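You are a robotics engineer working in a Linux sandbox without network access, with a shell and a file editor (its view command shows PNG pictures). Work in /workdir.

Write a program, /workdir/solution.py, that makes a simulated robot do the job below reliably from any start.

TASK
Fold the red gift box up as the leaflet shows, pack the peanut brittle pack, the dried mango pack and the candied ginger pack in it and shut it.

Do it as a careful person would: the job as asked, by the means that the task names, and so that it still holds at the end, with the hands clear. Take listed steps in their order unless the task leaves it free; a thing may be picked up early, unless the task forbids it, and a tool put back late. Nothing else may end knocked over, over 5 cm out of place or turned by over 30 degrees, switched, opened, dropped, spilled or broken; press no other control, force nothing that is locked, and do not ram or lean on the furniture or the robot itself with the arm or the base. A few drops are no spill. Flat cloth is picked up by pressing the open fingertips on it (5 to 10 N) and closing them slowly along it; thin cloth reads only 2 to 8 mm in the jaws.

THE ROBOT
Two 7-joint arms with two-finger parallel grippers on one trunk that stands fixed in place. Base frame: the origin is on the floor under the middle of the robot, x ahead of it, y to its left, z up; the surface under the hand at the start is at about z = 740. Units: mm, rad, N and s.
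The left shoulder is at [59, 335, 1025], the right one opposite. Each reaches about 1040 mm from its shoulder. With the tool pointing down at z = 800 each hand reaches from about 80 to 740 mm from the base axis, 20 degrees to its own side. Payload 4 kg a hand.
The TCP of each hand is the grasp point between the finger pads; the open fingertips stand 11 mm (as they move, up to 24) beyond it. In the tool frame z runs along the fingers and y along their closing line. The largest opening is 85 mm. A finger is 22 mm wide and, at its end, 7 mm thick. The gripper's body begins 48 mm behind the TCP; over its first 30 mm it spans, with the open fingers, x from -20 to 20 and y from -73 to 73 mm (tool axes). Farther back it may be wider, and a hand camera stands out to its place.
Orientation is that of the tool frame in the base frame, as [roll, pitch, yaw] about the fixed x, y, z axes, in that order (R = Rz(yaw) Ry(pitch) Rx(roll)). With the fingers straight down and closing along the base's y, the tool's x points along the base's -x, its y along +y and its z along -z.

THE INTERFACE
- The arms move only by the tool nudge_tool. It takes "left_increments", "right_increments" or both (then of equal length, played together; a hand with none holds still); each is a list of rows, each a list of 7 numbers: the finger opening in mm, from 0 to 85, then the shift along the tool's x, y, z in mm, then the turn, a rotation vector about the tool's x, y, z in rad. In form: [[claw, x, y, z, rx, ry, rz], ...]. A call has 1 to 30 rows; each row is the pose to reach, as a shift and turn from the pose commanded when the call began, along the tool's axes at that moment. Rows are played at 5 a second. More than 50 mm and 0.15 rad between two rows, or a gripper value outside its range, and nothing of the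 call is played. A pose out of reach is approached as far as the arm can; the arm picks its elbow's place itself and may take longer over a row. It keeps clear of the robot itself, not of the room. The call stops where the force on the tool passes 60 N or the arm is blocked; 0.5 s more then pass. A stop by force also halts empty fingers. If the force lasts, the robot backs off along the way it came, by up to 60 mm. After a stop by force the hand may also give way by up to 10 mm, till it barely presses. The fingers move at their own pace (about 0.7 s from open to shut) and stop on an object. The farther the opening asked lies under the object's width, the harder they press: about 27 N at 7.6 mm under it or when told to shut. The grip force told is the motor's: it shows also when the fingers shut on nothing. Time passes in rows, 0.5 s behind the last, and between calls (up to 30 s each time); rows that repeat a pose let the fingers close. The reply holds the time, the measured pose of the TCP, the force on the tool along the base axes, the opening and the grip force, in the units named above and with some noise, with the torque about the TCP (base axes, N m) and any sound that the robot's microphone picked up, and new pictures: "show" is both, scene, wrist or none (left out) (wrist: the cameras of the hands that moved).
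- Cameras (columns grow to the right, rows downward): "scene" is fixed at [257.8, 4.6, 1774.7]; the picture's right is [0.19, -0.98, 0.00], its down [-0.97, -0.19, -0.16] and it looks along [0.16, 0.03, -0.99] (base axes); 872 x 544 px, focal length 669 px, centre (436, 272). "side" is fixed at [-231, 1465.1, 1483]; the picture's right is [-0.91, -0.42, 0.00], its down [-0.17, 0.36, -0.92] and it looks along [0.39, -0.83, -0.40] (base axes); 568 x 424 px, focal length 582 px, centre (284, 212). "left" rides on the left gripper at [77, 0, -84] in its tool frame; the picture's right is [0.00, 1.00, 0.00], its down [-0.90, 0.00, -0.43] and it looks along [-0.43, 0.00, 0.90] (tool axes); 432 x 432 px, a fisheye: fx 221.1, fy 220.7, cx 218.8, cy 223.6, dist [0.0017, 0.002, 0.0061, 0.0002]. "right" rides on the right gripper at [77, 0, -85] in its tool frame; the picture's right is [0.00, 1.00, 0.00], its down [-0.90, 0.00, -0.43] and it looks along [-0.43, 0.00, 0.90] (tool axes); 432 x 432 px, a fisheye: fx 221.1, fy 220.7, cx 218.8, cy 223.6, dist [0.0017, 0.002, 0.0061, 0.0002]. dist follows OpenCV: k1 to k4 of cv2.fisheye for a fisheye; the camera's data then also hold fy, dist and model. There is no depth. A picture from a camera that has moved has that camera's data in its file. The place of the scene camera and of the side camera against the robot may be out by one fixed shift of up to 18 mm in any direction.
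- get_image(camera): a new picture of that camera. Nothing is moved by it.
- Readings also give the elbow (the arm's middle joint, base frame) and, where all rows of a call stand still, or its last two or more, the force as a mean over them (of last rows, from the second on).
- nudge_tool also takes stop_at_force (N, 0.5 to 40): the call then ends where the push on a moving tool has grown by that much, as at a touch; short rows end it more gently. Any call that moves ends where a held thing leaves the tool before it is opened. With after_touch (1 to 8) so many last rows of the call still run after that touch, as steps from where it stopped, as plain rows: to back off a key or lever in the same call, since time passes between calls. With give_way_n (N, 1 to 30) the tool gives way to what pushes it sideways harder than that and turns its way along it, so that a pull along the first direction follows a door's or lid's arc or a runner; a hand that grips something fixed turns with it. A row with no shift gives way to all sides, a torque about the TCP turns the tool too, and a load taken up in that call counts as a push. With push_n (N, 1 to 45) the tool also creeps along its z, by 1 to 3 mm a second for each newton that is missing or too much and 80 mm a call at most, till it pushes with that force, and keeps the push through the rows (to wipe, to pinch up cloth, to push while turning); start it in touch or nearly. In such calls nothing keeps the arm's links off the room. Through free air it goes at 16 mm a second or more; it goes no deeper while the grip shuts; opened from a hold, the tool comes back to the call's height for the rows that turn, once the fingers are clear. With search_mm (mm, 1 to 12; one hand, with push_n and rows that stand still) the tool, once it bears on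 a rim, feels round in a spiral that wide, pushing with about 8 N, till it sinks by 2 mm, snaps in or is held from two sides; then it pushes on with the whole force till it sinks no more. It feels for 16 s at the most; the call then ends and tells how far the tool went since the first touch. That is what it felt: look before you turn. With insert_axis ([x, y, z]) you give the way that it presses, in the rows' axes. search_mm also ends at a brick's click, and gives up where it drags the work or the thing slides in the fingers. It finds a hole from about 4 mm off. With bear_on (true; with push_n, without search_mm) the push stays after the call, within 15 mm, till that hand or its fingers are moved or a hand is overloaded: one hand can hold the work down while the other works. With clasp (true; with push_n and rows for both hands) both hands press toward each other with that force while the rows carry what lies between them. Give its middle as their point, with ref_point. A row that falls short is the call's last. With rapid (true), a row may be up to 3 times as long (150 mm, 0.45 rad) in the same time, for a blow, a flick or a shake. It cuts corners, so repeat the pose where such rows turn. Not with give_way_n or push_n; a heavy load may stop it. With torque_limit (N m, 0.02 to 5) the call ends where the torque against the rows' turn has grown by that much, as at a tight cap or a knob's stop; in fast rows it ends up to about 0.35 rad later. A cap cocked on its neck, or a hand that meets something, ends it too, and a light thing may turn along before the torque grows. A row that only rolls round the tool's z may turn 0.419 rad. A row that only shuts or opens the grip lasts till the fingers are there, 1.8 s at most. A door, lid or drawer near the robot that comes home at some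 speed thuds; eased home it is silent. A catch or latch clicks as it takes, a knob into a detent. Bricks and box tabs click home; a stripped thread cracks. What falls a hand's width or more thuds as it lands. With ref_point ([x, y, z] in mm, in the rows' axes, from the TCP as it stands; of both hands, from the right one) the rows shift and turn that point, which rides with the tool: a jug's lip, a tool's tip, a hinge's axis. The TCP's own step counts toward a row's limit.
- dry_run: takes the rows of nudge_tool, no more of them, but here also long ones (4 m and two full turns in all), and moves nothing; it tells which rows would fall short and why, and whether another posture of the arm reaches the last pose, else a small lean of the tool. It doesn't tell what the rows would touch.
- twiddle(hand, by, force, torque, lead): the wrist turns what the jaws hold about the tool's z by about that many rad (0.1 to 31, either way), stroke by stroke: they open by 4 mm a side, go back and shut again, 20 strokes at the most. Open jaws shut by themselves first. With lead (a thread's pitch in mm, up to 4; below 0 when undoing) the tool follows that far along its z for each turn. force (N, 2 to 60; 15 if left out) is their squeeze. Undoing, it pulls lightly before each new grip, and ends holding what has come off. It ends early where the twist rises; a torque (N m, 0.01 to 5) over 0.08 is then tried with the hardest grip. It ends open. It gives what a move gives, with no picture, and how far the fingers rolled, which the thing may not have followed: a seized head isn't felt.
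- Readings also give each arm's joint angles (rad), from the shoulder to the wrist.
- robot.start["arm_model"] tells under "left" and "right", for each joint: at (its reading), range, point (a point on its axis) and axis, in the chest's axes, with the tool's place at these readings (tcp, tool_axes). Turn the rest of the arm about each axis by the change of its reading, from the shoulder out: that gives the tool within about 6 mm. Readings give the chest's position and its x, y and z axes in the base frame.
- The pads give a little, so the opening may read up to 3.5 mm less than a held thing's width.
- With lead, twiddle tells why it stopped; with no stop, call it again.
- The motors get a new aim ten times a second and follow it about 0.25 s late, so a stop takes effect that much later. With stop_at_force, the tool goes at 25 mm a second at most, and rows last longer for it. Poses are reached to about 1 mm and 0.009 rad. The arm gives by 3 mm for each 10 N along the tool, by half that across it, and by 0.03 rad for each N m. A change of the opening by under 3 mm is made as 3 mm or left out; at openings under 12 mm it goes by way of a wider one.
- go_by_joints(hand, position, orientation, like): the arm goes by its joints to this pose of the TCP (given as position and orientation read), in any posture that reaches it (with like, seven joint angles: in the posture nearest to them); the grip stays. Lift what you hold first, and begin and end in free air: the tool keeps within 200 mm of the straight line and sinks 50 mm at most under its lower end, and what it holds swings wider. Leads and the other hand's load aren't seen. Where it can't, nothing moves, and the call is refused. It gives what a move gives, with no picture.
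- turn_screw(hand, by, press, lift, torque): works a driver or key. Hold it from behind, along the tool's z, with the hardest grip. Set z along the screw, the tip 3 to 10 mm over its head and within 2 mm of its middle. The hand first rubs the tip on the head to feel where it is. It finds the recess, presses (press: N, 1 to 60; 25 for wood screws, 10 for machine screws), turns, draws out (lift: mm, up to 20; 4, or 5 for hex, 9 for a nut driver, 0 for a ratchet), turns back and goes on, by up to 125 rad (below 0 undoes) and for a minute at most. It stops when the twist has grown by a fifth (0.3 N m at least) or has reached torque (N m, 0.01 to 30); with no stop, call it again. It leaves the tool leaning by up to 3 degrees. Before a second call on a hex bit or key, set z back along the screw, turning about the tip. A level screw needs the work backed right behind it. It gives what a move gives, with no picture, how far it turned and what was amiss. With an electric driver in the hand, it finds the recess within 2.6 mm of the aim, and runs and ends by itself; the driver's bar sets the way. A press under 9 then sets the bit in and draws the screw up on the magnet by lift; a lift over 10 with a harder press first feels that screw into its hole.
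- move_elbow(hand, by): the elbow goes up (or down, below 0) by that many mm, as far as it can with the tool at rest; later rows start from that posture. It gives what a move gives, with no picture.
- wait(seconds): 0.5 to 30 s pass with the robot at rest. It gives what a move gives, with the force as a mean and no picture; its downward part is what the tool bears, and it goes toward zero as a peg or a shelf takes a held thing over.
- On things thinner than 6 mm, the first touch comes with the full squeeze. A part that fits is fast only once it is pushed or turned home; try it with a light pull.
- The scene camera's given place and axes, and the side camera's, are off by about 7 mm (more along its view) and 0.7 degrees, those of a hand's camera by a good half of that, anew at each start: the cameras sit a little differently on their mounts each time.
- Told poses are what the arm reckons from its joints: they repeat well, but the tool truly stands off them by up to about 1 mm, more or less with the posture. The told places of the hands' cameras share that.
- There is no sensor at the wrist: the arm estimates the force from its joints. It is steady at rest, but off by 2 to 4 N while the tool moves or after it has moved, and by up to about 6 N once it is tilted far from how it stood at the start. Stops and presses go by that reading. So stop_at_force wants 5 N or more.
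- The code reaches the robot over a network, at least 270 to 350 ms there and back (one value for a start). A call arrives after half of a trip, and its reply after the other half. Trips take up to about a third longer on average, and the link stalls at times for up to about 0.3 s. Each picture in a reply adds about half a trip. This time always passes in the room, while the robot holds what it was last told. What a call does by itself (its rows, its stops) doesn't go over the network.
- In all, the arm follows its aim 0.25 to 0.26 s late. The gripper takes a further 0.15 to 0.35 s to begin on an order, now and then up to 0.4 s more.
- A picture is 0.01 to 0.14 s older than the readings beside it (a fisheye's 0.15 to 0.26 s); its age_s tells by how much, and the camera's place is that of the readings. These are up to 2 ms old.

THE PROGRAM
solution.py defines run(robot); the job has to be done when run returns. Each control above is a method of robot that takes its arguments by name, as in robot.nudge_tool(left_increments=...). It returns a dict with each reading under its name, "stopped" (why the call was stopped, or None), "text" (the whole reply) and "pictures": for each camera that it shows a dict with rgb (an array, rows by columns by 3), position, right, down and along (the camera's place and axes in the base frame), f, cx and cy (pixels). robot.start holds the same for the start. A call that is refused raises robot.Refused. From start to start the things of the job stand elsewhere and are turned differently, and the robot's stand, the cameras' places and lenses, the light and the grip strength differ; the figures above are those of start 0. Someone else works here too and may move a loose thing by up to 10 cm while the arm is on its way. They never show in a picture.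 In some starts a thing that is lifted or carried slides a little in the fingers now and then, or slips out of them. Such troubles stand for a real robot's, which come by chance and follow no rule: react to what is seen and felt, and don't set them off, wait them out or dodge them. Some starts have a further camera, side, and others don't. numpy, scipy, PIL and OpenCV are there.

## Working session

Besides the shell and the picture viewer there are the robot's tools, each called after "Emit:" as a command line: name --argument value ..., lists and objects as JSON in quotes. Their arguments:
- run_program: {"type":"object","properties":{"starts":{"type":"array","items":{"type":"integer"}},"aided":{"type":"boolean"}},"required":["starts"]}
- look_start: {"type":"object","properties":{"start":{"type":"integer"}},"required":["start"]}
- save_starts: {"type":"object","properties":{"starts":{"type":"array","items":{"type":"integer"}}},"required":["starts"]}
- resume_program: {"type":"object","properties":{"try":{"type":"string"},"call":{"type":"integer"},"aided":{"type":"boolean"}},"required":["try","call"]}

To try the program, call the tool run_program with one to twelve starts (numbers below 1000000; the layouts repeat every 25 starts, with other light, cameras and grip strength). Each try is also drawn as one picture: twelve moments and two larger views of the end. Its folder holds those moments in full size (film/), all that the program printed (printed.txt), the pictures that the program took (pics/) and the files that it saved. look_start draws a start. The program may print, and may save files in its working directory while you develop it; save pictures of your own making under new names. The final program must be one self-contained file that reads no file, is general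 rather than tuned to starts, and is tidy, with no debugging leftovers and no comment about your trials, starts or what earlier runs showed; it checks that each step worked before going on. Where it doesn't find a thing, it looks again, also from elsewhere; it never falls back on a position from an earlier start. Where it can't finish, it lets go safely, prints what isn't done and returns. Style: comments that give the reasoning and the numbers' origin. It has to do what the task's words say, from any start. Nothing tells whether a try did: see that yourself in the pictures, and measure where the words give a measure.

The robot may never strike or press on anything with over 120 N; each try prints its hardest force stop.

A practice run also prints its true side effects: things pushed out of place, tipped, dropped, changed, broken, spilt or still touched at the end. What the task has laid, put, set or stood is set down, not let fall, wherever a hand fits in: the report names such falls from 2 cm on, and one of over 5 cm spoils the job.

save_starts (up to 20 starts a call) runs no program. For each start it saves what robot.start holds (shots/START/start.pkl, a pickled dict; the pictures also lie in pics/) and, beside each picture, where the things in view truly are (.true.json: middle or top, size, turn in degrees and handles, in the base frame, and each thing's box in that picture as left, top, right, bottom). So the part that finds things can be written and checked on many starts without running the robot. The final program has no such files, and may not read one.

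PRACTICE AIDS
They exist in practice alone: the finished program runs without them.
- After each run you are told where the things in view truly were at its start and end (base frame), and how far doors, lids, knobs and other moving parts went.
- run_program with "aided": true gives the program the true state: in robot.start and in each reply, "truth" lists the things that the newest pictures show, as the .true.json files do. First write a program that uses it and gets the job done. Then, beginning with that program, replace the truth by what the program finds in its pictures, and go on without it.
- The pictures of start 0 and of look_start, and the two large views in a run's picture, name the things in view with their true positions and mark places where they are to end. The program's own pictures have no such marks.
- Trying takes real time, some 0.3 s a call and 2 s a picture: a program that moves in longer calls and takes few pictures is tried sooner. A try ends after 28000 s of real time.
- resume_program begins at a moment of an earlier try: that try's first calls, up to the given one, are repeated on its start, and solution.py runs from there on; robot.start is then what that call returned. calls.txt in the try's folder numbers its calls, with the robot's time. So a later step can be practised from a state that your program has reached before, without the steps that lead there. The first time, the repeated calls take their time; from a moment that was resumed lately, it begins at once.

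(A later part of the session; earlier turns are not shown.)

```bash
cd /workdir && for r in runs/066*; do echo == $r; sed -n '/^c[0-9]* [0-9] [0-9] /,$p' $r/log.txt | grep -v '^ c\|TEXT\|STOP.*drag' | sed 's/ | . z18 t0 P0\...//g; s/the force on the tool changed.*/force/' | cut -c1-150 | head -42; done
```

```text
== runs/066_start0
c200 0 3 p z18 t0 P0.82
packing: DROP
c215 0 1 p[5, -64, 24] t90 E0.99 e[-1, 0, -4] y0 | d z18 t0 MISSED | c z18 t0 MISSED
drag [-4 16  0]
c227 0 1 p[3, -46, 24] t90 E0.99 | d z18 t0 MISSED | c z18 t0 MISSED
c250 1 2 p[50, -7, 24] t90 E*0.99
packing: DROP
c265 1 1 p[50, -7, 24] t90 E*0.99 | d[-13, -69, 13] t0 P0.93 | c z18 t0 MISSED
drag [-16  44   0]
c277 1 1 p[50, -7, 24] t90 E*0.99 | d[-24, -23, 13] t0 P0.94 | c z18 t0 MISSED
c301 2 1 p[50, -7, 24] t90 E*0.99 | d[-13, -8, 13] t0 P*0.94
  STOP c312 carry 5 (right hand): the held thing left the tool
packing: stopped in row 5 (right hand): the held thing left the tool
c324 2 1 p[50, -7, 24] t90 E*0.99 | d[9, -6, 13] t0 P*0.94
c342 3 0 p[50, -7, 24] t90 E*0.99 | d[9, -6, 13] t0 P*0.94 | c[-55, -9, 13] t0 P*0.96
placed [([-55.,  -9.,  21.]), ([ 9., -7., 21.]), ([50., -7., 44.])]
  . pinched c376 e [0.5 1.5 0. ] tilt 0 ('F', [0, -2, 7], [1, 0, 2]) fl=59 Nbe=78 Fbe=70
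  . r19 c384 e [ 0.4 -1.2 -0.2] tilt 0 ('F', [0, -2, 9], [0, -1, 4]) ('F', [1, 3, -2], [-1, 0, -1]) fl=54 L=10 bw=10
  . r50 c387 e [ 0.3 -2.4 -0.4] tilt 3 ('F', [0, 1, 17], [0, -1, 7]) ('F', [1, 1, -10], [0, -1, -5]) fl=26 bw=13
  . lifted c390 e [ 1.1 -2.  -0.2] tilt 8 ('F', [3, -5, -16], [1, -5, -11]) fl=-16 iw=105 wt=74 bw=17 Fbe=73
 slide [423.3 301.4   4.6] [  0. -30.   1.] slack -9
folding the far wing: the box was moved
folding the far wing: the box was moved
folding the far wing: the box was moved
folding the far wing: the box was moved
folding the far wing: the box was moved
FAILED Failed('folding the far wing')
end c443 t896 elbow (626.0, 'roll_inner_wall') end 788.0
== runs/066_start1
c211 0 3 p z18 t0 P0.82
packing: DROP
c226 0 1 p[55, -40, 38] t28 P0.76 e[4, -1, -6] y5 | d z18 t0 MISSED | c z18 t0 MISSED
packing: the pack is not where it was seen
c234 0 2 p[55, -40, 38] t28 U0.94 e[0, -2, -4] y5 | d z18 t0 MISSED | c z18 t0 MISSED
drag [-16  20   0]
c251 1 2 p[32, -18, 13] t0 P*0.90
packing: DROP
c270 1 1 p[44, -19, 13] t0 P*0.84 | d[-2, -63, 13] t0 P0.87 | c z18 t0 MISSED
drag [-16  44   0]
c282 1 1 p[44, -19, 13] t0 P*0.89 | d[-21, -20, 13] t0 P0.92 | c z18 t0 MISSED
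drag [-4  8  0]
c299 2 1 p[44, -19, 13] t0 P*0.89 | d[-24, -12, 13] t0 P*0.92
c321 3 0 p[50, -19, 13] t0 P*0.86 | d[8, -14, 13] t0 P*0.80 | c[-56, -8, 13] t0 P*0.95
placed [([-56.,  -7.,  21.]), ([ 52., -17.,  21.]), ([ 10., -13.,  21.])]
  . pinched c355 e [ 1.2  1.6 -0.4] tilt 0 ('F', [-1, -1, 4], [1, 0, 3]) fl=59 Fbe=65
  . r19 c363 e [ 0.4 -1.2 -0.5] tilt 0 ('F', [-2, 0, 8], [0, -1, 4]) ('F', [0, 2, -1], [-1, 1, 0]) fl=54 L=13 bw=9
  . r50 c366 e [ 0.5 -2.7 -0.5] tilt 3 ('F', [-4, 0, 16], [0, -1, 8]) ('F', [-1, 2, -8], [-1, -1, -4]) fl=27
  . lifted c369 e [ 1.4 -1.8 -0.4] tilt 10 ('F', [3, -7, -14], [1, -5, -7]) fl=-16 iw=101 wt=78 bw=12 Fbe=68
  . pinched c391 e [ 1.   1.  -0.2] tilt 0 ('F', [-1, -3, 4], [1, 1, 1]) fl=59 bw=-0 L=0 Fbe=73 iw=105
  . r19 c399 e [ 0.3 -2.6 -0.1] tilt 0 ('F', [0, -2, 6], [1, -1, 4]) ('F', [0, 3, 0], [-1, 1, -1]) fl=52 wt=74 L=18
  . r50 c402 e [ 0.4 -4.3 -0.4] tilt 2 ('F', [-2, -2, 13], [0, -1, 7]) ('F', [0, 2, -7], [-1, -1, -5]) fl=27 bw=16
  . lifted c405 e [ 1.3 -3.4 -0.2] tilt 9 ('F', [1, -6, -12], [1, -4, -3]) fl=-17 bw=21 Fbe=76
  . pinched c427 e [ 0.9  0.9 -0.2] tilt 0 ('F', [-1, -4, 6], [1, -1, 3]) fl=59 bw=-0 L=0 Fbe=82 iw=107
  . r19 c436 e [ 0.4 -0.6 -0.4] tilt 0 ('F', [0, -2, 13], [2, -2, 7]) ('F', [0, 3, 0], [-1, 1, -1]) fl=54 wt=72 L=10
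  . r50 c439 e [ 0.3 -1.2 -0.2] tilt 0 ('F', [0, -2, 13], [2, -2, 7]) ('F', [1, 1, -4], [-1, -1, -2]) fl=31 bw=36
  . lifted c442 e [ 0.2 -0.2 -0.2] tilt 0 ('F', [-3, -3, -8], [0, -1, 0]) fl=-7 bw=72 Nbe=88 Fbe=88
  . pinched c507 e [ 0.  -0.6 -0.2] tilt 0 ('F', [-2, -7, 7], [1, -1, 2]) fl=59 bw=-0 L=0 Nbe=82 Fbe=82 Nwg=94 Fwg=95
  . r19 c516 e [-0.3 -2.2 -0.6] tilt 0 ('F', [-4, -1, 14], [0, -1, 7]) ('F', [-3, 2, 0], [-1, 1, -1]) fl=54 L=10
  . r50 c519 e [-0.2 -2.1 -0.6] tilt 0 ('F', [-3, -1, 14], [0, -1, 7]) ('F', [0, 1, -4], [0, 0, -2]) fl=31 bw=37
  . lifted c522 e [ 0.  -2.1 -0.6] tilt 0 ('F', [1, -3, -8], [1, -2, -1]) fl=-7 bw=74 Fbe=88 Nbe=88
  . pinched c544 e [-0.3 -0.8 -0.3] tilt 0 ('F', [2, -6, 6], [1, -1, 1]) fl=60 bw=-0 L=0 Nbe=82 Fbe=82
  . r19 c552 e [-1.5 -3.4 -0.7] tilt 0 ('F', [1, -1, 8], [1, -1, 4]) ('F', [-2, -1, 1], [0, 0, -1]) fl=53 L=13
  . r50 c555 e [-1.7 -3.9 -0.4] tilt 0 ('F', [0, -1, 9], [1, -1, 4]) ('F', [-1, 1, -2], [0, 0, -2]) fl=30 bw=36
  . lifted c558 e [-1.  -3.6 -0.3] tilt 1 ('F', [0, -2, -4], [1, -1, 0]) fl=-9 bw=71 Fbe=88 Nbe=88
  . pinched c581 e [ 0.5 -0.7 -0.9] tilt 0 ('F', [3, -3, 4], [0, -1, 1]) fl=59 bw=-0 L=0 Nbe=82 Fbe=82
  . r19 c590 e [ 0.4 -2.9 -0.7] tilt 0 ('F', [0, -1, 11], [1, -2, 6]) ('F', [-1, 2, 0], [-1, 0, -2]) fl=54 L=11
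  . r50 c593 e [-0.  -2.8 -0.8] tilt 0 ('F', [-1, -1, 11], [1, -2, 6]) ('F', [-1, 1, -4], [-1, -1, -2]) fl=30 bw=38
  . lifted c596 e [ 0.2 -2.6 -0.5] tilt 1 ('F', [1, -1, -6], [1, -2, -1]) fl=-8 bw=74 Fbe=88 Nbe=88
  . pinched c618 e [ 0.5 -1.  -0.5] tilt 0 ('F', [-2, -5, 4], [0, -2, 2]) fl=60 bw=-0 L=0 Nbe=82 Fbe=82
  . r19 c627 e [-0.9 -0.7 -0.7] tilt 0 ('F', [-1, -2, 9], [1, -3, 7]) ('F', [-1, 3, 0], [-2, 1, -2]) fl=55 L=10
  . r50 c630 e [-1.1 -1.8 -0.7] tilt 0 ('F', [-1, -3, 9], [1, -3, 7]) ('F', [0, 2, -5], [-1, -1, -2]) fl=31 bw=37
== runs/066_start2
c184 0 3 p z18 t0 P0.81
packing: DROP
c199 0 1 p[22, 130, 10] t0 P0.83 | d z18 t0 MISSED | c z18 t0 MISSED
c223 1 2 p[49, -7, 13] t0 P*0.94 e[-2, 2, -5] y0
packing: DROP
c238 1 1 p[49, -8, 13] t0 P*0.94 | d[0, 114, 37] t33 P0.67 e[-5, 0, -1] y1 | c z18 t0 MISSED
  STOP c250 carry 3 (right hand): force
setting a pack down: stopped in row 3 (right hand): force
c261 2 1 p[49, -7, 13] t0 P*0.94 | d[-14, -9, 13] t0 P*0.95 e[-1, 2, -5] y0
c283 3 0 p[51, -7, 13] t0 P*0.91 | d[10, -9, 13] t0 P*0.84 | c[-54, -6, 13] t0 P*0.96
placed [([-53.,  -5.,  21.]), ([52., -7., 22.]), ([ 9., -9., 21.])]
  . pinched c317 e [ 1.1  0.6 -0.2] tilt 0 ('F', [-3, -2, 8], [0, -2, 4]) fl=59 wt=89
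  . r19 c326 e [ 1.4  0.6 -0.2] tilt 0 ('F', [-3, -2, 8], [1, -4, 10]) ('F', [1, 5, -3], [0, 1, 0]) fl=55 L=9
  . r50 c329 e [ 1.2  0.4 -0.4] tilt 0 ('F', [-3, -2, 8], [1, -5, 10]) ('F', [-1, 2, -4], [0, -1, -1]) fl=33 bw=40 Nbe=85
  . lifted c332 e [ 1.3  0.6 -0.2] tilt 0 ('F', [2, 0, 3], [0, 0, 1]) fl=-5 bw=79 Fbe=89 Nbe=89
  . pinched c398 e [-0.2 -0.1 -0.1] tilt 0 ('F', [-2, -1, 2], [0, -1, 2]) fl=59 bw=-0 L=0 Fbe=84 Nbe=82 Fwg=91 Nwg=93
  . r19 c407 e [-0.4 -0.8 -0.3] tilt 0 ('F', [-1, 0, 10], [0, -4, 10]) ('F', [0, 3, -2], [0, 1, -1]) fl=56
  . r50 c410 e [-0.5 -1.5 -0.1] tilt 0 ('F', [-1, 0, 9], [0, -4, 11]) ('F', [1, 0, -5], [-1, -1, -2]) fl=34 bw=46 Fbe=86 Nbe=86
  . lifted c413 e [-0.5 -1.5 -0.1] tilt 0 ('F', [2, -1, -7], [0, -2, -1]) fl=-4 bw=84 Fbe=89 Nbe=89
  . pinched c427 e [-0.1  2.6 -0.3] tilt 0 ('F', [0, 0, 1], [0, -1, 0]) fl=58 bw=21 Nbe=82 Fbe=84
  . refolded c430 e [-0.4 -5.2 -0.4] tilt 0 ('F', [0, 2, -2], [-1, -1, -1]) fl=131 bw=13
  . bw 48 c443 e [-0.3 -0.4 -0. ] tilt 0 ('F', [-2, -1, -2], [1, 0, 2]) ('F', [-2, 0, -1], [-1, -1, 0]) fl=77 L=2
  . bw 76 c446 e [-0.5  0.1 -0.4] tilt 0 ('F', [-2, 0, -1], [1, 0, 2]) ('F', [0, -1, 1], [-1, 0, -1]) L=7 bw=81
  . lid 66 c449 e [-0.7 -0.2] tilt 0 ('F', [-1, 0, -2], [1, 1, 2]) ('F', [-1, 0, 3], [0, 0, 0]) L=69 bw=90 Fbe=90 Nbe=90
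  . tucked c452 e [-0.7 -0.2] tilt 0 ('F', [-1, 2, -3], [1, 1, 2]) ('F', [-3, -2, 4], [0, -3, 1]) fl=97 bw=88
  . lowered c455 e [-0.7 -0.2] tilt 0 ('F', [-2, 4, -5], [0, 2, 0]) ('F', [-1, -3, 10], [0, -4, 4]) fl=94 L=84
  . entered c458 e [-0.7 -0.2] tilt 0 ('F', [-2, 2, -4], [1, 0, 1]) ('F', [-2, 0, 2], [0, -1, 0]) fl=92 L=88 bw=90
  . home c461 e [-0.3 -0.6  0.1] tilt 0 ('F', [-2, 1, -3], [1, 0, 2]) ('F', [-1, -1, 22], [0, -1, 8]) L=93 fl=87
DONE
end c470 t953 elbow (565.2, 'pull_lid_up') end 785.0
== runs/066_start3
c212 0 3 p z18 t0 P0.83
packing: DROP
c227 0 1 p[9, -106, 13] t0 P0.90 | d z18 t0 MISSED | c z18 t0 MISSED
drag [ -4 -20   0]
c239 0 1 p[8, -126, 13] t0 P0.89 | d z18 t0 MISSED | c z18 t0 MISSED
c263 1 2 p[48, -8, 13] t0 P*0.92
packing: DROP
c278 1 1 p[48, -8, 13] t0 P*0.92 | d[4, -113, 13] t0 P0.92 | c z18 t0 MISSED
c302 2 1 p[48, -9, 13] t0 P*0.93 | d[-14, -9, 13] t0 P*0.94
c324 3 0 p[50, -9, 13] t0 P*0.90 | d[8, -8, 13] t0 P*0.84 | c[-57, -9, 13] t0 P*0.95
placed [([-56.,  -9.,  20.]), ([51., -9., 21.]), ([ 9., -8., 21.])]
  . pinched c358 e [ 0.5  1.3 -0.1] tilt 0 ('F', [1, -4, 8], [0, 0, 3]) fl=59 Fs=89
  . r19 c366 e [ 1.3 -2.  -0.4] tilt 0 ('F', [-2, -1, 6], [0, -1, 4]) ('F', [1, 0, 0], [-1, 0, -1]) fl=55 L=9
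  . r50 c369 e [ 1.1 -2.  -0.4] tilt 0 ('F', [-1, -1, 6], [0, -1, 4]) ('F', [1, -1, 0], [0, -1, -1]) fl=32 bw=41 Nbe=85 Fbe=85
  . lifted c372 e [ 1.5 -1.2 -0. ] tilt 0 ('F', [3, -3, 3], [1, 0, 0]) fl=-5 bw=81 Nbe=89 Fbe=89
  . pinched c439 e [ 0.6 -0.9 -0.3] tilt 0 ('F', [2, -7, 9], [0, -2, 2]) fl=59 bw=-0 L=0 Nbe=82 Fbe=82 Nwg=94 Fwg=94
  . r19 c448 e [ 0.2 -1.3 -0.5] tilt 0 ('F', [-2, -1, 12], [0, -1, 7]) ('F', [2, 2, 0], [-1, 0, 0]) fl=56
  . r50 c451 e [ 0.5 -1.9 -0.3] tilt 0 ('F', [-2, -1, 12], [0, -2, 7]) ('F', [1, -1, -1], [-1, -2, -1]) fl=34 bw=46 Nbe=86 Fbe=86
  . lifted c454 e [ 0.5 -1.9 -0.3] tilt 0 ('F', [4, -2, 3], [0, -1, 0]) fl=-4 bw=82 Nbe=89 Fbe=89
  . pinched c468 e [ 0.9  0.3 -0.2] tilt 0 ('F', [0, -1, 0], [-1, 1, 0]) fl=54 bw=23 Nbe=82 Fbe=82
  . refolded c471 e [ 1.7  1.7 -0.5] tilt 0 ('F', [0, 2, -2], [-1, 1, 1]) fl=130 bw=14
  . bw 48 c484 e [-0.7 -0.5  0.3] tilt 0 ('F', [0, 3, -1], [-1, 1, 0]) ('F', [3, -2, 1], [0, 0, 0]) fl=75 L=3
  . bw 76 c487 e [-0.6  0.   0.1] tilt 0 ('F', [0, 3, -1], [-1, 1, 0]) ('F', [3, -3, 2], [0, -1, -1]) L=7 bw=81
  . lid 66 c490 e [-0.1  0.1] tilt 0 ('F', [0, 4, -1], [-1, 1, 0]) ('F', [2, -3, 4], [0, -1, 0]) L=68 bw=90 Nbe=90 Fbe=90
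  . tucked c493 e [-0.1  0.1] tilt 0 ('F', [0, 5, -2], [-1, 2, -1]) ('F', [2, -4, 5], [0, -2, 1]) fl=103 L=66
  . lowered c496 e [-0.1  0.1] tilt 0 ('F', [0, 5, -4], [-1, 3, -1]) ('F', [1, -9, 15], [0, -2, 6]) fl=101 L=79
  . entered c499 e [-0.1  0.1] tilt 0 ('F', [-1, 3, -2], [-1, 1, 0]) ('F', [3, -2, 5], [0, -1, 0]) fl=92 L=88
  . home c502 e [ 0.2 -0.6  0.2] tilt 0 ('F', [0, 3, -2], [-1, 1, -1]) ('F', [0, -4, 15], [0, 0, 8]) L=92 fl=88 Ns=90
DONE
end c511 t994 elbow (603.0, 'raise_front_wall') end 590.0
== runs/066_start4
c199 0 3 p z18 t0 P0.75
packing: DROP
c216 0 1 p[40, 111, 37] t34 U0.77 e[-6, 3, -8] y-6 | d z18 t0 MISSED | c z18 t0 MISSED
  STOP c228 carry 3 (right hand): force
setting a pack down: stopped in row 3 (right hand): force
c239 1 2 p[50, -10, 13] t0 P*0.93
packing: DROP
c254 1 1 p[50, -10, 13] t0 P*0.94 | d[-6, 22, 38] t29 P0.93 e[-4, -1, -4] y1 | c z18 t0 MISSED
  STOP c266 carry 3 (right hand): force
setting a pack down: stopped in row 3 (right hand): force
c277 2 1 p[50, -9, 13] t0 P*0.94 | d[-13, 0, 13] t0 P*0.95
c299 3 0 p[51, -10, 13] t0 P*0.90 | d[9, 0, 13] t0 P*0.84 | c[-56, -6, 13] t0 P*0.96
placed [([-55.,  -6.,  21.]), ([51., -9., 22.]), ([ 9.,  0., 21.])]
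  . pinched c333 e [ 1.1  1.9 -0.2] tilt 0 ('F', [-2, -3, 7], [-1, -1, 4]) fl=59
  . r19 c342 e [ 1.9  1.8 -0.2] tilt 0 ('F', [1, 0, 9], [0, -4, 9]) ('F', [0, 1, -1], [-1, 2, -1]) fl=55 L=9
  . r50 c345 e [ 1.7  1.8 -0.3] tilt 0 ('F', [1, -2, 9], [0, -4, 9]) ('F', [0, 0, -2], [-1, 0, -1]) fl=33 bw=40 Nbe=85 Fbe=85
  . lifted c348 e [ 1.7  1.8 -0.3] tilt 0 ('F', [3, -4, 3], [-1, 0, 1]) fl=-4 bw=80 Nbe=89 Fbe=89
  . pinched c415 e [-0.2  0.1 -0.1] tilt 0 ('F', [-1, -3, 4], [-1, -1, 2]) fl=59 bw=-0 L=0 Fbe=82 Nbe=82 Fwg=93 Nwg=93
  . r19 c424 e [-0.2  0.2 -0.1] tilt 0 ('F', [0, 0, 8], [1, -3, 9]) ('F', [0, 0, -1], [-1, 1, 0]) fl=56 L=2
  . r50 c427 e [-0.2 -0.9 -0. ] tilt 0 ('F', [0, -1, 8], [1, -4, 9]) ('F', [1, 0, -3], [0, 0, -1]) fl=33 bw=46 Fbe=86 Nbe=86
  . lifted c430 e [-0.5 -0.9 -0.1] tilt 0 ('F', [2, -3, -3], [-1, -1, 0]) fl=-4 bw=84 Fbe=89 Nbe=89
  . pinched c444 e [-0.5  3.2  0.1] tilt 0 ('F', [0, -1, 2], [0, 0, 0]) fl=58 L=-0 bw=22 Nbe=82 Fbe=82
  . refolded c447 e [ 0.8 -4.  -0.2] tilt 0 ('F', [1, -1, 5], [0, -1, 0]) fl=130 bw=13
  . bw 48 c460 e [-0.1 -0.3  0.2] tilt 0 ('F', [1, 1, -1], [1, 0, 0]) ('F', [0, -3, -1], [0, 0, 0]) fl=76 L=3
  . bw 76 c463 e [ 0.3 -0.3  0.2] tilt 0 ('F', [1, 1, -1], [0, 0, 0]) ('F', [1, -2, -1], [-1, -1, 0]) L=7 bw=81
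  . lid 66 c466 e [0.1 0.7] tilt 0 ('F', [1, 1, -1], [0, 0, 0]) ('F', [1, -3, 3], [0, 0, 1]) L=68 bw=90 Nbe=90 Fbe=90
  . tucked c469 e [-0.1 -0.3] tilt 0 ('F', [0, 4, -2], [0, 1, 0]) ('F', [0, -6, 5], [0, -3, 1]) fl=100
  . lowered c472 e [0.1 0.7] tilt 0 ('F', [1, 6, -4], [0, 3, -1]) ('F', [-1, -4, 11], [0, -3, 4]) fl=96 L=83
  . entered c475 e [0.1 0.7] tilt 0 ('F', [-2, 2, -2], [0, 0, 0]) ('F', [0, -3, 1], [-1, -1, 0]) fl=93 L=87
  . home c478 e [ 0.5 -0.3  0. ] tilt 0 ('F', [-1, 1, -1], [0, 0, 0]) ('F', [-1, -5, 22], [0, 0, 8]) L=92 fl=88
DONE
end c487 t921 elbow (547.1, 'pull_lid_up') end 740.0
== runs/066_start6
c187 0 3 p z18 t0 P0.86
packing: DROP
c202 0 1 p[10, -60, 13] t0 P0.90 | d z18 t0 MISSED | c z18 t0 MISSED
drag [ 0 28  0]
c214 0 1 p[17, -36, 13] t0 P0.92 | d z18 t0 MISSED | c z18 t0 MISSED
c238 1 2 p[49, -8, 13] t0 P*0.93
packing: DROP
c253 1 1 p[49, -8, 13] t0 P*0.93 | d[-28, -127, 13] t0 P0.90 | c z18 t0 MISSED
drag [ -4 -12   0]
c265 1 1 p[49, -8, 13] t0 P*0.93 | d[-35, -137, 13] t0 P0.90 | c z18 t0 MISSED
c289 2 1 p[49, -9, 13] t0 P*0.93 | d[-13, -9, 13] t0 P*0.95
packing: the pack is not in the fingers
c310 2 1 p[52, -8, 13] t0 P*0.90 | d[10, -8, 13] t0 P*0.85
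c328 3 0 p[51, -8, 13] t0 P*0.90 | d[9, -8, 13] t0 P*0.85 | c[-54, -7, 13] t0 P*0.96
placed [([-54.,  -8.,  20.]), ([51., -8., 21.]), ([ 9., -7., 20.])]
  . pinched c362 e [ 2.5  2.3 -0.5] tilt 0 ('F', [1, -2, 7], [1, 0, 3]) fl=59 Fbe=80
  . r19 c371 e [ 3.1  0.1 -0.7] tilt 0 ('F', [0, 0, 13], [0, -1, 6]) ('F', [-1, 5, -2], [-1, 1, -1]) fl=54 L=9
  . r50 c374 e [ 2.5 -0.8 -1.1] tilt 0 ('F', [0, -1, 12], [-1, -1, 5]) ('F', [1, 3, -4], [-1, -1, -2]) fl=31 iw=93 wt=86 bw=36 Nbe=84 Fbe=84
  . lifted c377 e [ 2.5 -0.8 -1.1] tilt 0 ('F', [3, 0, -3], [1, -3, 0]) fl=-5 bw=77 Nbe=89 Fbe=88
  . pinched c444 e [ 1.   0.1 -0.5] tilt 0 ('F', [0, -2, 5], [1, -2, 3]) fl=59 bw=-0 L=0 Fbe=82 Nbe=82 Fwg=92 Nwg=93
  . r19 c453 e [ 0.6  0.9 -0.8] tilt 0 ('F', [2, -3, 17], [2, -2, 9]) ('F', [1, 5, -1], [-1, 1, -1]) fl=55 L=7
  . r50 c456 e [ 0.1  0.6 -0.9] tilt 0 ('F', [2, -3, 18], [2, -2, 9]) ('F', [1, 2, -4], [0, -2, -2]) fl=33 bw=40 Nbe=85 Fbe=85
  . lifted c459 e [-0.2  0.7 -0.9] tilt 0 ('F', [5, 0, -1], [1, -2, 0]) fl=-5 bw=76 Nbe=88 Fbe=88
  . pinched c473 e [-2.1  1.   0.2] tilt 0 ('F', [2, -1, 1], [0, 1, -1]) fl=49 bw=17 Fbe=82 Nbe=82
  . refolded c476 e [-0.4  0.9 -0.2] tilt 0 ('F', [0, -1, 4], [0, 1, -1]) fl=128 bw=9
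  . pinched c497 e [ 0.  -1.  -0.3] tilt 0 ('F', [1, -2, 0], [0, -1, 0]) fl=80 bw=-0 L=0
  . r19 c506 e [-0.8 -0.8 -0.1] tilt 0 ('F', [-1, -1, 15], [0, 0, 6]) ('F', [1, 4, -2], [-1, 2, -1]) fl=62 L=5
  . r50 c509 e [-1.1 -1.1 -0.3] tilt 0 ('F', [-1, -2, 15], [0, -1, 6]) ('F', [1, 4, -4], [-2, -1, -4]) fl=33 bw=43 Fbe=85 Nbe=85
  . lifted c512 e [-1.1 -1.1 -0.3] tilt 1 ('F', [1, 1, -10], [-1, -2, -1]) fl=-5 bw=79 Fbe=89 Nbe=89
  . pinched c526 e [-1.9  5.   0.1] tilt 0 ('F', [0, -1, 2], [0, 1, 1]) fl=56 bw=19 Fbe=82 Nbe=82
  . refolded c529 e [-1.2 -4.5 -0.4] tilt 0 ('F', [1, 2, 4], [-1, 1, 1]) fl=129 bw=9
  . bw 48 c542 e [-0.2  0.  -0. ] tilt 0 ('F', [0, 1, 1], [-1, 1, 1]) ('F', [-1, 1, -1], [0, -1, 0]) fl=74 L=13
  . bw 76 c545 e [-0.2  0.8 -0.2] tilt 0 ('F', [0, 1, 1], [-1, 1, 1]) ('F', [-1, 0, 0], [0, -1, 0]) L=17 bw=74
  . lid 66 c548 e [-0.1  0.6] tilt 0 ('F', [-1, 2, 0], [-1, 1, 1]) ('F', [-2, -1, 3], [0, 0, 0]) L=68 bw=90 Fbe=90 Nbe=90
  . tucked c551 e [-0.1  0.6] tilt 0 ('F', [1, 1, 2], [0, 2, 0]) ('F', [-3, -1, 5], [0, -2, 2]) fl=99
  . lowered c554 e [-0.1  0.6] tilt 0 ('F', [-2, 4, 0], [-1, 3, -1]) ('F', [-5, -3, 12], [0, -3, 6]) fl=102 L=78
  . entered c557 e [-0.1  0.6] tilt 0 ('F', [1, 1, 2], [-1, 1, 0]) ('F', [-2, 0, 3], [0, -1, 0]) fl=93 L=86
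  . home c560 e [ 0.1  1.1 -0.1] tilt 0 ('F', [1, 1, 1], [-1, 1, 0]) ('F', [-5, -3, 12], [0, 0, 8]) L=92 fl=88
DONE
end c569 t1085 elbow (601.2, 'raise_front_wall') end 689.0
```

```bash
cd /workdir; grep -l "setting a pack down.*held thing" runs/*/log.txt runs/*/printed.txt 2>/dev/null; cat runs/066_start1/printed.txt | head -5; grep -n "    def " src/f_job.py src/g_fold.py src/i_lid.py | sed 's/src.//; s/ *def / /; s/(self.*//' | tr '\n' ' '
```

```text
f_job.py:32: __init__ f_job.py:36: at f_job.py:44: lag f_job.py:48: survey f_job.py:79: look f_job.py:100: check_unmoved f_job.py:110: stand_back f_job.py:117: review f_job.py:128: slack f_job.py:141: reach_for_side f_job.py:145: make_room f_job.py:159: slide f_job.py:165: fingers(*heights): f_job.py:187: press f_job.py:208: holder f_job.py:213: pin f_job.py:217: hold f_job.py:228: step g_fold.py:7: lift_edge g_fold.py:31: pad g_fold.py:35: fold_panel g_fold.py:44: finger(u, z):                             # the back of the shut fingers, facing the crease g_fold.py:47: face(angle): g_fold.py:50: edge(angle, down=0): g_fold.py:70: fold_sides g_fold.py:74: act(attempt): g_fold.py:85: fold_ears g_fold.py:91: finger(sx, angle, z=12): g_fold.py:97: act(_): g_fold.py:111: raise_front_wall g_fold.py:122: jaws(wall, curl, opening=0, radius=28, back=(0, 0)): g_fold.py:136: roll_inner_wall g_fold.py:141: inner_jaw(wall, curl): g_fold.py:147: outer_jaw(y, z, lean, opening): g_fold.py:165: click_tabs g_fold.py:170: pinch(*openings, z=20): g_fold.py:173: presser(y, z): g_fold.py:198: fold_front_wall g_fold.py:204: act(_): g_fold.py:210: locked(attempts): i_lid.py:7: lid_rise i_lid.py:11: on_flap i_lid.py:15: grip_lean i_lid.py:19: way_to_flap i_lid.py:25: pinch_flap i_lid.py:33: let_go_flap i_lid.py:37: lift_flap i_lid.py:45: pull_lid_up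 i_lid.py:68: fold_back_wall i_lid.py:75: fold_wings i_lid.py:80: act(attempt): i_lid.py:89: tip_flap i_lid.py:102: fold_flap i_lid.py:108: shut_lid i_lid.py:113: pusher(y, z, lean=45):                    # side on, so that its knuckles stay off the table i_lid.py:116: lift(wall):                               # the fingers' side, 12 above their tips, under the lid's end i_lid.py:119: push(wall, lid, radius, lean=45):         # the fingers are 22 wide, and the arm gives by about 5 i_lid.py:122: tucker(y, z):                             # (y, z) of the fingertip's corner i_lid.py:161: close_box i_lid.py:162: act(_): i_lid.py:167: shut(_): i_lid.py:179: steps 
```

```bash
cd /workdir && sed -n 1,125p src/i_lid.py; sed -n '/def steps/,$p' src/i_lid.py
```

```text
class Job(Packing):
    """The lid, and the whole job."""
    LID_SPOT = (0, -148)          # where the lid is pinned: near its crease, away from the hand at the flap

    def lid_rise(self):
        """The angle at which the lid's end stands, as seen from the back wall's crease."""
        return self.box.angles['back wall'] + LID / (WALL + LID) * self.box.angles['lid']

    def on_flap(self, rise, lean, opening=0, up=14, pull=0):
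        """The pose for holding the flap, with the fingertips up from its crease."""
        return self.at((0, *(on_lid(rise, 0, LID + pull) + up * along(90 - lean))), 0, (0, lean), opening)

    def grip_lean(self):
        """The hand leans outward with a flap that lies low, so that its outer jaw gets under the edge."""
        return np.clip(self.lid_rise() + self.box.angles['flap'] - 60, -30, -10)

    def way_to_flap(self, *heights):
        """Poses with the open jaws over the flap's edge. At the lowest they are 4 off the table."""
        rise = self.lid_rise()
        y, z = on_lid(rise, 0, LID) + 28 * along(180 - rise - self.box.angles['flap'])
        return [self.at((0, y, max(z, 18) + height), 0, (0, self.grip_lean()), 44) for height in heights]

    def pinch_flap(self, hand):
        rise, lean = self.lid_rise(), self.grip_lean()
        self.arms.move(hand, self.way_to_flap(25))
        self.arms.move(hand, self.way_to_flap(0) + [self.on_flap(rise, lean, 34, 19)] + [self.on_flap(rise, lean)] * 6, step=12)
        self.peek('pinched', hand)  # DEV
        if self.arms.reply[hand + '_opening'] < 1.5:
            raise Upset('the flap is not in the fingers')

    def let_go_flap(self, hand, lean):
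        self.arms.move(hand, [self.on_flap(16, lean, opening) for opening in (0, 8, 8, 15, 15, 30, 30, 60, 60)]
                       + [self.on_flap(16, lean, 60, 80)], step=25)

    def lift_flap(self, attempt):
        """Bends the flap just enough to serve as a handle."""
        pad = self.pad(np.array(PANELS['flap'][1]), np.array([0, -1]), 0)
        self.make_room()
        self.hold(self.front, self.LID_SPOT, [pad(FLAP + 8, 130), pad(FLAP + 8, 105)], (0, 9))
        self.arms.move(self.back, [pad(FLAP + 8, 15)])
        self.lift_edge(self.back, pad, FLAP, attempt, to=65)

    def pull_lid_up(self, _):
        """Pushed from behind, the lid would bend at its own crease first and its wings would meet the
        ears. Pulled up taut by its flap, it bends the back wall's crease instead."""
        arms, hand = self.arms, self.back
        self.make_room(20)
        arms.go({self.front: [self.holder(self.front, (0, 60), 170)], hand: self.way_to_flap(105)})
        arms.raise_elbow(self.front)                  # clear of both the other wrist and the room's wall
        # The lid is pinned while the jaws close, or it would ride up in them and the pull would not be true.
        self.hold(self.front, self.LID_SPOT, self.way_to_flap(105, 85), (0, 4))
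        self.pinch_flap(hand)
        arms.lift_off(TABLE + 95, [self.front])
        arms.move(self.front, [self.holder(self.front, (0, -15), 70)])
        self.pin(self.front, (0, -15), 2 * SKIN + Pack.HEIGHT, 12)      # lightly, as it is on the middle pack
        # An arc 3 wider than the card is long makes a pull of about 5 N.
        way = [self.on_flap(rise, np.interp(rise, [0, 30], [self.grip_lean(), -5]), pull=3)
               for rise in np.linspace(self.lid_rise(), 88, 15)]
        arms.move(hand, way[:4], step=25); self.peek('r19'); arms.move(hand, way[4:9], step=25); self.peek('r50'); way = way[9:]  # DEV
        arms.move(hand, way, step=25)
        self.peek('lifted', hand)  # DEV
        arms.wait(5)
        arms.move(hand, [self.on_flap(rise, np.interp(rise, [20, 84], [-15, -5])) for rise in np.linspace(84, 20, 11)], step=25)
        self.let_go_flap(hand, -15)

    def fold_back_wall(self):
        """Under the open lid's weight the wall sinks back to about 25, which leaves room for a finger under the lid."""
        self.step('lifting the flap', self.lift_flap, lambda _: self.lid_rise() + self.box.angles['flap'] > 17, {'flap': 25})
        self.step('folding the back wall', self.pull_lid_up, lambda _: self.box.angles['back wall'] > 11,
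                  {'back wall': 24, 'lid': 0, 'flap': 30}, {'back wall': 4, 'lid': 22, 'flap': 22},
                  {'back wall': 2, 'lid': 0, 'flap': 30}, {'back wall': 2, 'lid': 0, 'flap': 70})

    def fold_wings(self):
        """The wings are left just past square, to pass inside the sides."""
        for sx, end in ENDS.items():
            name = end + ' wing'

            def act(attempt):
                self.make_room()
                top, dwell = (175, 5) if attempt and self.box.angles[name] > 74 else (170, 2)     # nearly there: a bit more
                self.fold_panel(name, self.back, (sx * 87, -192), -90, (-sx * 50, -190), WING, top, attempt, dwell)

            # After three attempts a springy crease will take no more; 8 short of the mark still does.
            self.step('folding the ' + name, act, lambda attempts: self.box.angles[name] > 89 - 8 * (attempts > 2),
                      {name: 96, 'back wall': 6}, {name: 35, 'back wall': 6})

    def tip_flap(self, _):
        """Pinning the lid down would undo the back wall's fold, so the flap is gripped and tipped over to 130.
        The hand has to lean far for that, which only the left one can."""
        arms, ends = self.arms, self.box.to_room([(0, 0, 0), (0, -255, 0)])
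        arms.go({'left': self.way_to_flap(105, 60), 'right': [np.array([400, ends[:, 1].min() - 380, 980, 0, 0, 0, 0])]})
        self.check_unmoved()
        self.pinch_flap('left')
        arms.move('left', [self.on_flap(*pose) for pose in np.linspace((self.lid_rise(), self.grip_lean()), (14, 54), 12)])
        self.peek('refolded', 'left')  # DEV
        arms.wait(4)
        arms.move('left', [self.on_flap(15, lean) for lean in np.linspace(46, 2, 7)])
        self.let_go_flap('left', 0)

    def fold_flap(self):
        """The flap is left at about 75, short of square: its spring against the inner wall keeps the lid shut."""
        self.fold_back_wall()                         # pinning the lid for the wings has laid it flat again
        self.step('folding the flap', self.tip_flap, lambda _: self.box.angles['flap'] > 57,
                  {'back wall': 18, 'flap': 72}, {'back wall': 20, 'flap': 32})

    def shut_lid(self):
        """The back finger pushes the lid over. The front finger first keeps the box from sliding, then guides
        the flap in behind the inner wall."""
        arms = self.arms

        def pusher(y, z, lean=45):                    # side on, so that its knuckles stay off the table
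            return self.at((0, y, z), 90, (0, -lean))

        def lift(wall):                               # the fingers' side, 12 above their tips, under the lid's end
            return pusher(*(on_lid(wall, 0, LID, SKIN) + 12 * along(-55) - 11 * along(35)), 35)

        def push(wall, lid, radius, lean=45):         # the fingers are 22 wide, and the arm gives by about 5
            return pusher(*on_lid(wall, lid, radius, SKIN + 11 * abs(sin(wall + lid + lean)) - 5 * (lid > 20)), lean)

        def tucker(y, z):                             # (y, z) of the fingertip's corner
            return self.at((0, y - 2.5, z), 0, (0, 45), 0, (0, -1), TIP)

        sprung = self.box.angles['lid'] >= 30
    def steps(self):
        """The leaflet's order. The packs go in once the tray is locked, before the lid's part closes over them."""
        return (self.survey, self.fold_sides, self.fold_ears, self.fold_front_wall, self.pack,
                self.fold_back_wall, self.fold_wings, self.fold_flap, self.close_box)


def run(robot):
    job = Job(robot)
    todo = list(job.steps())
    try:
        while todo:
            todo[0]()
            todo.pop(0)
    except (Failed, Upset, robot.Refused) as reason:
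        print(f'Stopped at {reason}. Not done:', ', '.join(step.__name__.replace('_', ' ') for step in todo))
    for clear_hands in (job.put_down, lambda: job.arms.lift_off(TABLE + 200)):
        with suppress(Upset, robot.Refused):
            clear_hands()
```

```bash
cd /workdir && sed -n 85,110p src/g_fold.py; sed -n '/    def look/,/    def slack/p;/    def press/,$p' src/f_job.py; sed -n 1,61p src/b_card.py | grep -v '^$' | head -48; grep -h "pinched c" runs/05[0-4]*/log.txt runs/04[4-9]*/log.txt | grep -o "[FN]be=[0-9]*" | sort | uniq -c | tr '\n' ' '
```

```text
    def fold_ears(self):
        """A finger sweeps each ear round its upright crease, to 150 degrees and slowly back."""
        for sy, wall, hand, holder, spot in ((-1, 'back', self.back, self.front, (20, 30)),
                                             (1, 'front', self.front, self.back, (0, -48))):
            names = {sx: f'{ENDS[sx]} {wall} ear' for sx in (sy, -sy)}

            def finger(sx, angle, z=12):
                # 44 out from the ear's crease, and off the card by what the 22 x 18 fingertips measure that way
                off = SKIN + 9 * abs(cos(angle)) + 11 * abs(sin(angle))
                x, y = [92.5, 70.8] + 44 * along(angle + 90) + off * along(angle)
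                return self.at((sx * x, sy * y, z), 90 * sy, (-6 * sx, 12 * sy))

            def act(_):
                self.make_room()
                todo = [sx for sx in names if self.box.angles[names[sx]] < 50]
                self.hold(holder, spot, [finger(todo[0], -62, 120), finger(todo[0], -62, 90)], (0, -4 * sy))
                for sx in todo:
                    self.arms.move(hand, [finger(sx, -62, 90), finger(sx, -62)])
                    self.arms.move(hand, [finger(sx, a) for a in (*np.linspace(-62, 150, 16), 150)], step=25)
                    self.arms.wait(1)
                    self.arms.move(hand, [finger(sx, a) for a in np.linspace(150, 35, 8)] + [finger(sx, 35, 87)], step=30)

            self.step(f'folding the {wall} ears in', act, lambda _: all(self.box.angles[n] >= 50 for n in names.values()),
                      {**dict.fromkeys(names.values(), 82), 'far side': 88, 'near side': 88},
                      *[{name: 82} for name in names.values()])

    def look(self, *outcomes, views=None):
        """Fits the box to new pictures from both hands and returns how far it has moved.
        outcomes: crease angles that the last action may have left, the likeliest first."""
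        views = views or [self.arms.view(hand) for hand in HANDS]
        guesses = [Box(*self.box.pose, self.box.mirror, {**self.box.angles, **outcome}) for outcome in (*outcomes, {})]
        creases = [name for name in CREASES if any(name in outcome for outcome in outcomes)]
        fits = [guess.fitted(views, creases) for guess in guesses]
        if min(fit.cost(views) for fit in fits) > 0.25:
            for guess in guesses:                     # it is not where it was
                turned = [Box(*guess.pose + [0, 0, by], guess.mirror, guess.angles) for by in (0, -30, 30)]
                found = search_box(views, turned)
                fits += [found.fitted(views, creases)] if found else []
        # A fold that is hidden in the outline fits either way; then the likelier outcome stands.
        # Only an ear can bend backward without going through the table.
        costs = [fit.cost(views) + 0.002 * k + 0.1 * any(fit.angles[name] < -20 for name in creases if 'ear' != name[-3:])
                 for k, fit in enumerate(fits)]
        if min(costs) > 0.4:
            raise Upset('the box is not to be made out')
        before, self.box = self.box, fits[np.argmin(costs)]
        return np.abs(self.box.to_room(self.FREE) - before.to_room(self.FREE)).max()

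    def check_unmoved(self):
        """A last look before the hands come down. From so close the fit is up to 5 off, so a shift that
        small counts only by a third; a somewhat larger one is followed."""
        known = self.box.pose
        shift = self.look()
        if shift > 15:
            raise Upset('the box was moved')
        if shift < 6:
            self.box.pose = (2 * known + self.box.pose) / 3

    def stand_back(self, height=190, spread=140, lean=0):
        """Both hands go up and to where their cameras see all of the box."""
        self.arms.lift_off(TABLE + height - 40)
        self.arms.go({self.front: [self.at((-60, spread, height), 0, (0, lean))] * 2,
                      self.back: [self.at((-60, -spread - 30, height), 0, (0, -lean))] * 2})
        self.arms.settle()

    def review(self, *outcomes, height=190):
        """Stands back and looks; if the box is not made out, once more from higher up."""
        self.stand_back(height)
        for hand in HANDS:
            self.arms.untangle(hand, 2.2)
        try:
            self.look(*outcomes)
        except Upset:
            self.stand_back(300, 170)
            self.look(*outcomes)

    def slack(self, places, yaw):
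    def press(self, hand, pose, force, push=(0, 0)):
        """Presses down with about this force. pose(depth) is aimed that far under the surface; with its posture
        the arm is 1 to 4.5 N/mm stiff, so the depth is felt for. From about 30 on, the arm counts as blocked.
        push: the force that the work will put on the card."""
        arms, depth = self.arms, min(force / 2.4, 8)
        arms.move(hand, [pose(-7)])
        free = arms.force(hand)
        for _ in range(3):
            arms.move(hand, [pose(depth)] * 2, step=10)
            felt = arms.force(hand) - free
            if felt[2] > force - 4 or depth >= 28:
                break
            depth = min(depth + (force - felt[2]) / max(felt[2] / max(self.lag(hand)[2], 1), 1.2), 28)
        dbg('press depth %.0f' % depth, felt, self.lag(hand))  # DEV
        # Pressing down bends the arm sideways too. Take that force off and lean against half the push.
        shift = (felt[:2] - self.box.axes[:2, :2] @ push / 2) / STIFFNESS
        try:
            arms.move(hand, [arms.aim[hand] + np.r_[shift, 0, 0, 0, 0, 0]] * 2)
        except Upset:                                 # at full stretch it is blocked sooner
            arms.move(hand, [pose(depth * 0.75)] * 2, step=10)

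    def holder(self, hand, spot, z):
        """The pose of a finger that pins spot down. It leans by 28 degrees, out of the other hand's way,
        which puts the corner of its tip 3 under the middle."""
        return self.at((*spot, z + 3), 0, (0, 28 if hand == self.front else -28))

    def pin(self, hand, spot, height, force, push=(0, 0)):
        back = np.array([0, 1 if hand == self.front else -1]) / 4       # the leaning arm gives inward as well
        self.press(hand, lambda depth: self.holder(hand, spot + back * max(depth, 0), height - depth), force, push)

    def hold(self, hand, spot, other_way, push):
        """Pins the card down at spot while the other hand goes its way to the work. With a friction of a third
        on each face, 35 N hold it against the 13 to 19 N of a fold. Off the line of that push, it would turn."""
        outside = np.add(spot, (0, 20 if hand == self.front else -20))
        self.arms.go({hand: [self.holder(hand, outside, 120), self.holder(hand, spot, 73)], HANDS[hand == 'left']: other_way})
        self.check_unmoved()
        self.pin(hand, spot, 2 * SKIN, 35, push)
        if spot[1] < PANELS['lid'][1][1]:             # under the finger the lid lies flat
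            self.box.angles.update({'back wall': 0, 'lid': 0})
        self.look()

    def step(self, name, act, done, *outcomes, height=190):
        """Acts and looks until done holds, five times at most. Both are told the number of attempts so far."""
        for attempt in range(6):
            try:
                if attempt:
                    self.review(*outcomes, height=height)
                if done(attempt):
                    return
                if attempt < 5:
                    act(attempt)
            except Upset as upset:
                print(f'{name}: {upset}')
                if 'left forearm leant' in self.arms.reply['text']:
                    self.table.left_end -= 30         # the wall is nearer than was thought
        raise Failed(name)
# ---------------------------------------------------------------------------- the card
# Box frame: origin on the table under the middle of the base, x away from the robot, y toward
# the front wall (the lid lies at -y). The sizes are measured on the flat blank; it is 3 thick
# and bends about its mid-plane.
SKIN = 1.5
BASE_X, BASE_Y = 91.5, 74.1       # from the base's middle to the creases of the sides and of the walls
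WALL, LID, WING, FLAP = 48.1, 137.9, 40, 39       # from each panel's crease to its other end
RIM_Y = BASE_Y - 3.5              # the middle of the finished front wall, which is double
FACE_Y = BASE_Y + SKIN + 0.9      # just clear of its outer face
def both_halves(half):
    """Outline of a panel that is symmetric in x, from its corners at x > 0."""
    return half + [(-x, y) for x, y in half[::-1]]
# name: parent, a point of its crease, the direction in which it lies from there, convex outline
PANELS = {
    'base': (None, None, None, both_halves([(91.5, -74.1), (91.5, 74.1)])),
    'front wall': ('base', (0, 74.1), (0, 1), both_halves([(92.5, 74.1), (92.5, 122.2)])),
    'wall top': ('front wall', (0, 122.2), (0, 1), both_halves([(88.5, 122.2), (88.5, 129.2)])),
    'inner wall': ('wall top', (0, 129.2), (0, 1), both_halves([(88.5, 129.2), (85.5, 175.5)])),
    'back wall': ('base', (0, -74.1), (0, -1), both_halves([(92.5, -122.2), (92.5, -74.1)])),
    'lid': ('back wall', (0, -122.2), (0, -1), both_halves([(87.5, -260.1), (87.5, -122.2)])),
    'flap': ('lid', (0, -260.1), (0, -1), both_halves([(70, -299), (82, -260.1)])),
}
ENDS = {1: 'far', -1: 'near'}
for _sx, _end in ENDS.items():
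    for _name, _parent, _hinge, _out, _outline in (
            ('side', 'base', (91.5, 0), (1, 0), [(91.5, -70.8), (139.7, -70.8), (139.7, 70.8), (91.5, 70.8)]),
            ('front ear', _end + ' side', (0, 70.8), (0, 1),
             [(94.5, 70.8), (137.5, 70.8), (137.5, 111), (127, 131), (94.5, 131)]),
            ('back ear', _end + ' side', (0, -70.8), (0, -1),
             [(94.5, -126), (127, -126), (137.5, -106), (137.5, -70.8), (94.5, -70.8)]),
            ('wing', 'lid', (87, 0), (1, 0),
             [(87, -252), (127, -238), (127, -172), (120, -155), (110, -140), (100, -131), (87, -128)])):
        PANELS[_end + ' ' + _name] = (_parent, (_sx * _hinge[0], _hinge[1]), (_sx * _out[0], _out[1]),
                                      [(_sx * x, y) for x, y in _outline])
CREASES = [name for name in PANELS if name != 'base']
# Extra corners along the last edge give every outline seven, so that all fit into one array.
OUTLINES = {name: np.r_[p[3][:-1], np.linspace(p[3][-1], p[3][0], 8 - len(p[3]), endpoint=False)]
            for name, p in PANELS.items()}
def folded(angles):
    """Corners of both faces of every panel in the box frame, with the creases at these angles."""
    place, faces = {None: (np.eye(3), np.zeros(3))}, []
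    for name, (parent, hinge, out, _) in PANELS.items():
        rotation, shift = place[parent]
        if parent:
            x, y = out
            c, s = cos(angles[name]) - 1, sin(angles[name])
            bend = np.array([[1 + c * x * x, 0, -s * x], [0, 1 + c * y * y, -s * y], [s * x, s * y, 1 + c]])
            pivot = np.array([*hinge, SKIN])
      9 Fbe=81      20 Fbe=82      19 Fbe=83       7 Fbe=84       1 Fbe=85      28 Nbe=82      28 Nbe=83 
```

```bash
cd /workdir && for s in 0 1; do echo == $s; grep -E "^ c[0-9]+ " runs/066_start$s/dbg.txt | awk '{n=substr($1,2)+0} n>60 && n<445' | grep -E "be=" | cut -c1-170 | head -22; done
```

```text
== 0
 c72 t158 cost0.02 mv2 e-0.3,-0.0,0.1 Ns=85/83 Nfe=-41/-42 Nbe=-42/-42
 c93 t199 cost0.02 mv1 e0.1,0.1,-0.2 Fbe=82/81 Ns=89/88 Nbe=83/83
 c215 t425 cost0.01 mv0 e0.8,0.2,-0.0 Fbe=82/70
 c287 t600 cost0.03 mv1 e0.4,-0.4,-0.0 Nbe=83/78
 c397 t818 cost0.17 mv24 e-0.2,-23.5 fw=90/52 wt=83/45 iw=97/71 bw=15/7 L=8/27 fl=15/21 Ffe=90/85 Nfe=90/85 Nbe=83/83
 c408 t836 cost0.20 mv4 e0.6,-25.8,0.0 fw=90/46 iw=97/63 bw=0/5 L=0/8 Fbe=82/81
== 1
 c81 t176 cost0.02 mv3 e0.2,-0.4,-0.2 Ns=84/83 Nfe=-42/-42 Nbe=-42/-42
 c103 t218 cost0.01 mv3 e0.3,-0.7,0.1 Fbe=84/82 Ns=89/88 Nbe=86/82
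 c226 t446 cost0.01 mv1 e0.3,-0.4,-0.2 Fs=90/89 Fbe=84/74
 c246 t502 cost0.01 mv1 e0.4,-0.6,-0.1 Fbe=84/65
 c381 t786 cost0.05 mv1 e-0.6,-0.4,0.1 Fbe=84/73
 c417 t840 cost0.04 mv1 e-0.6,0.0,0.2 Fbe=84/82
```

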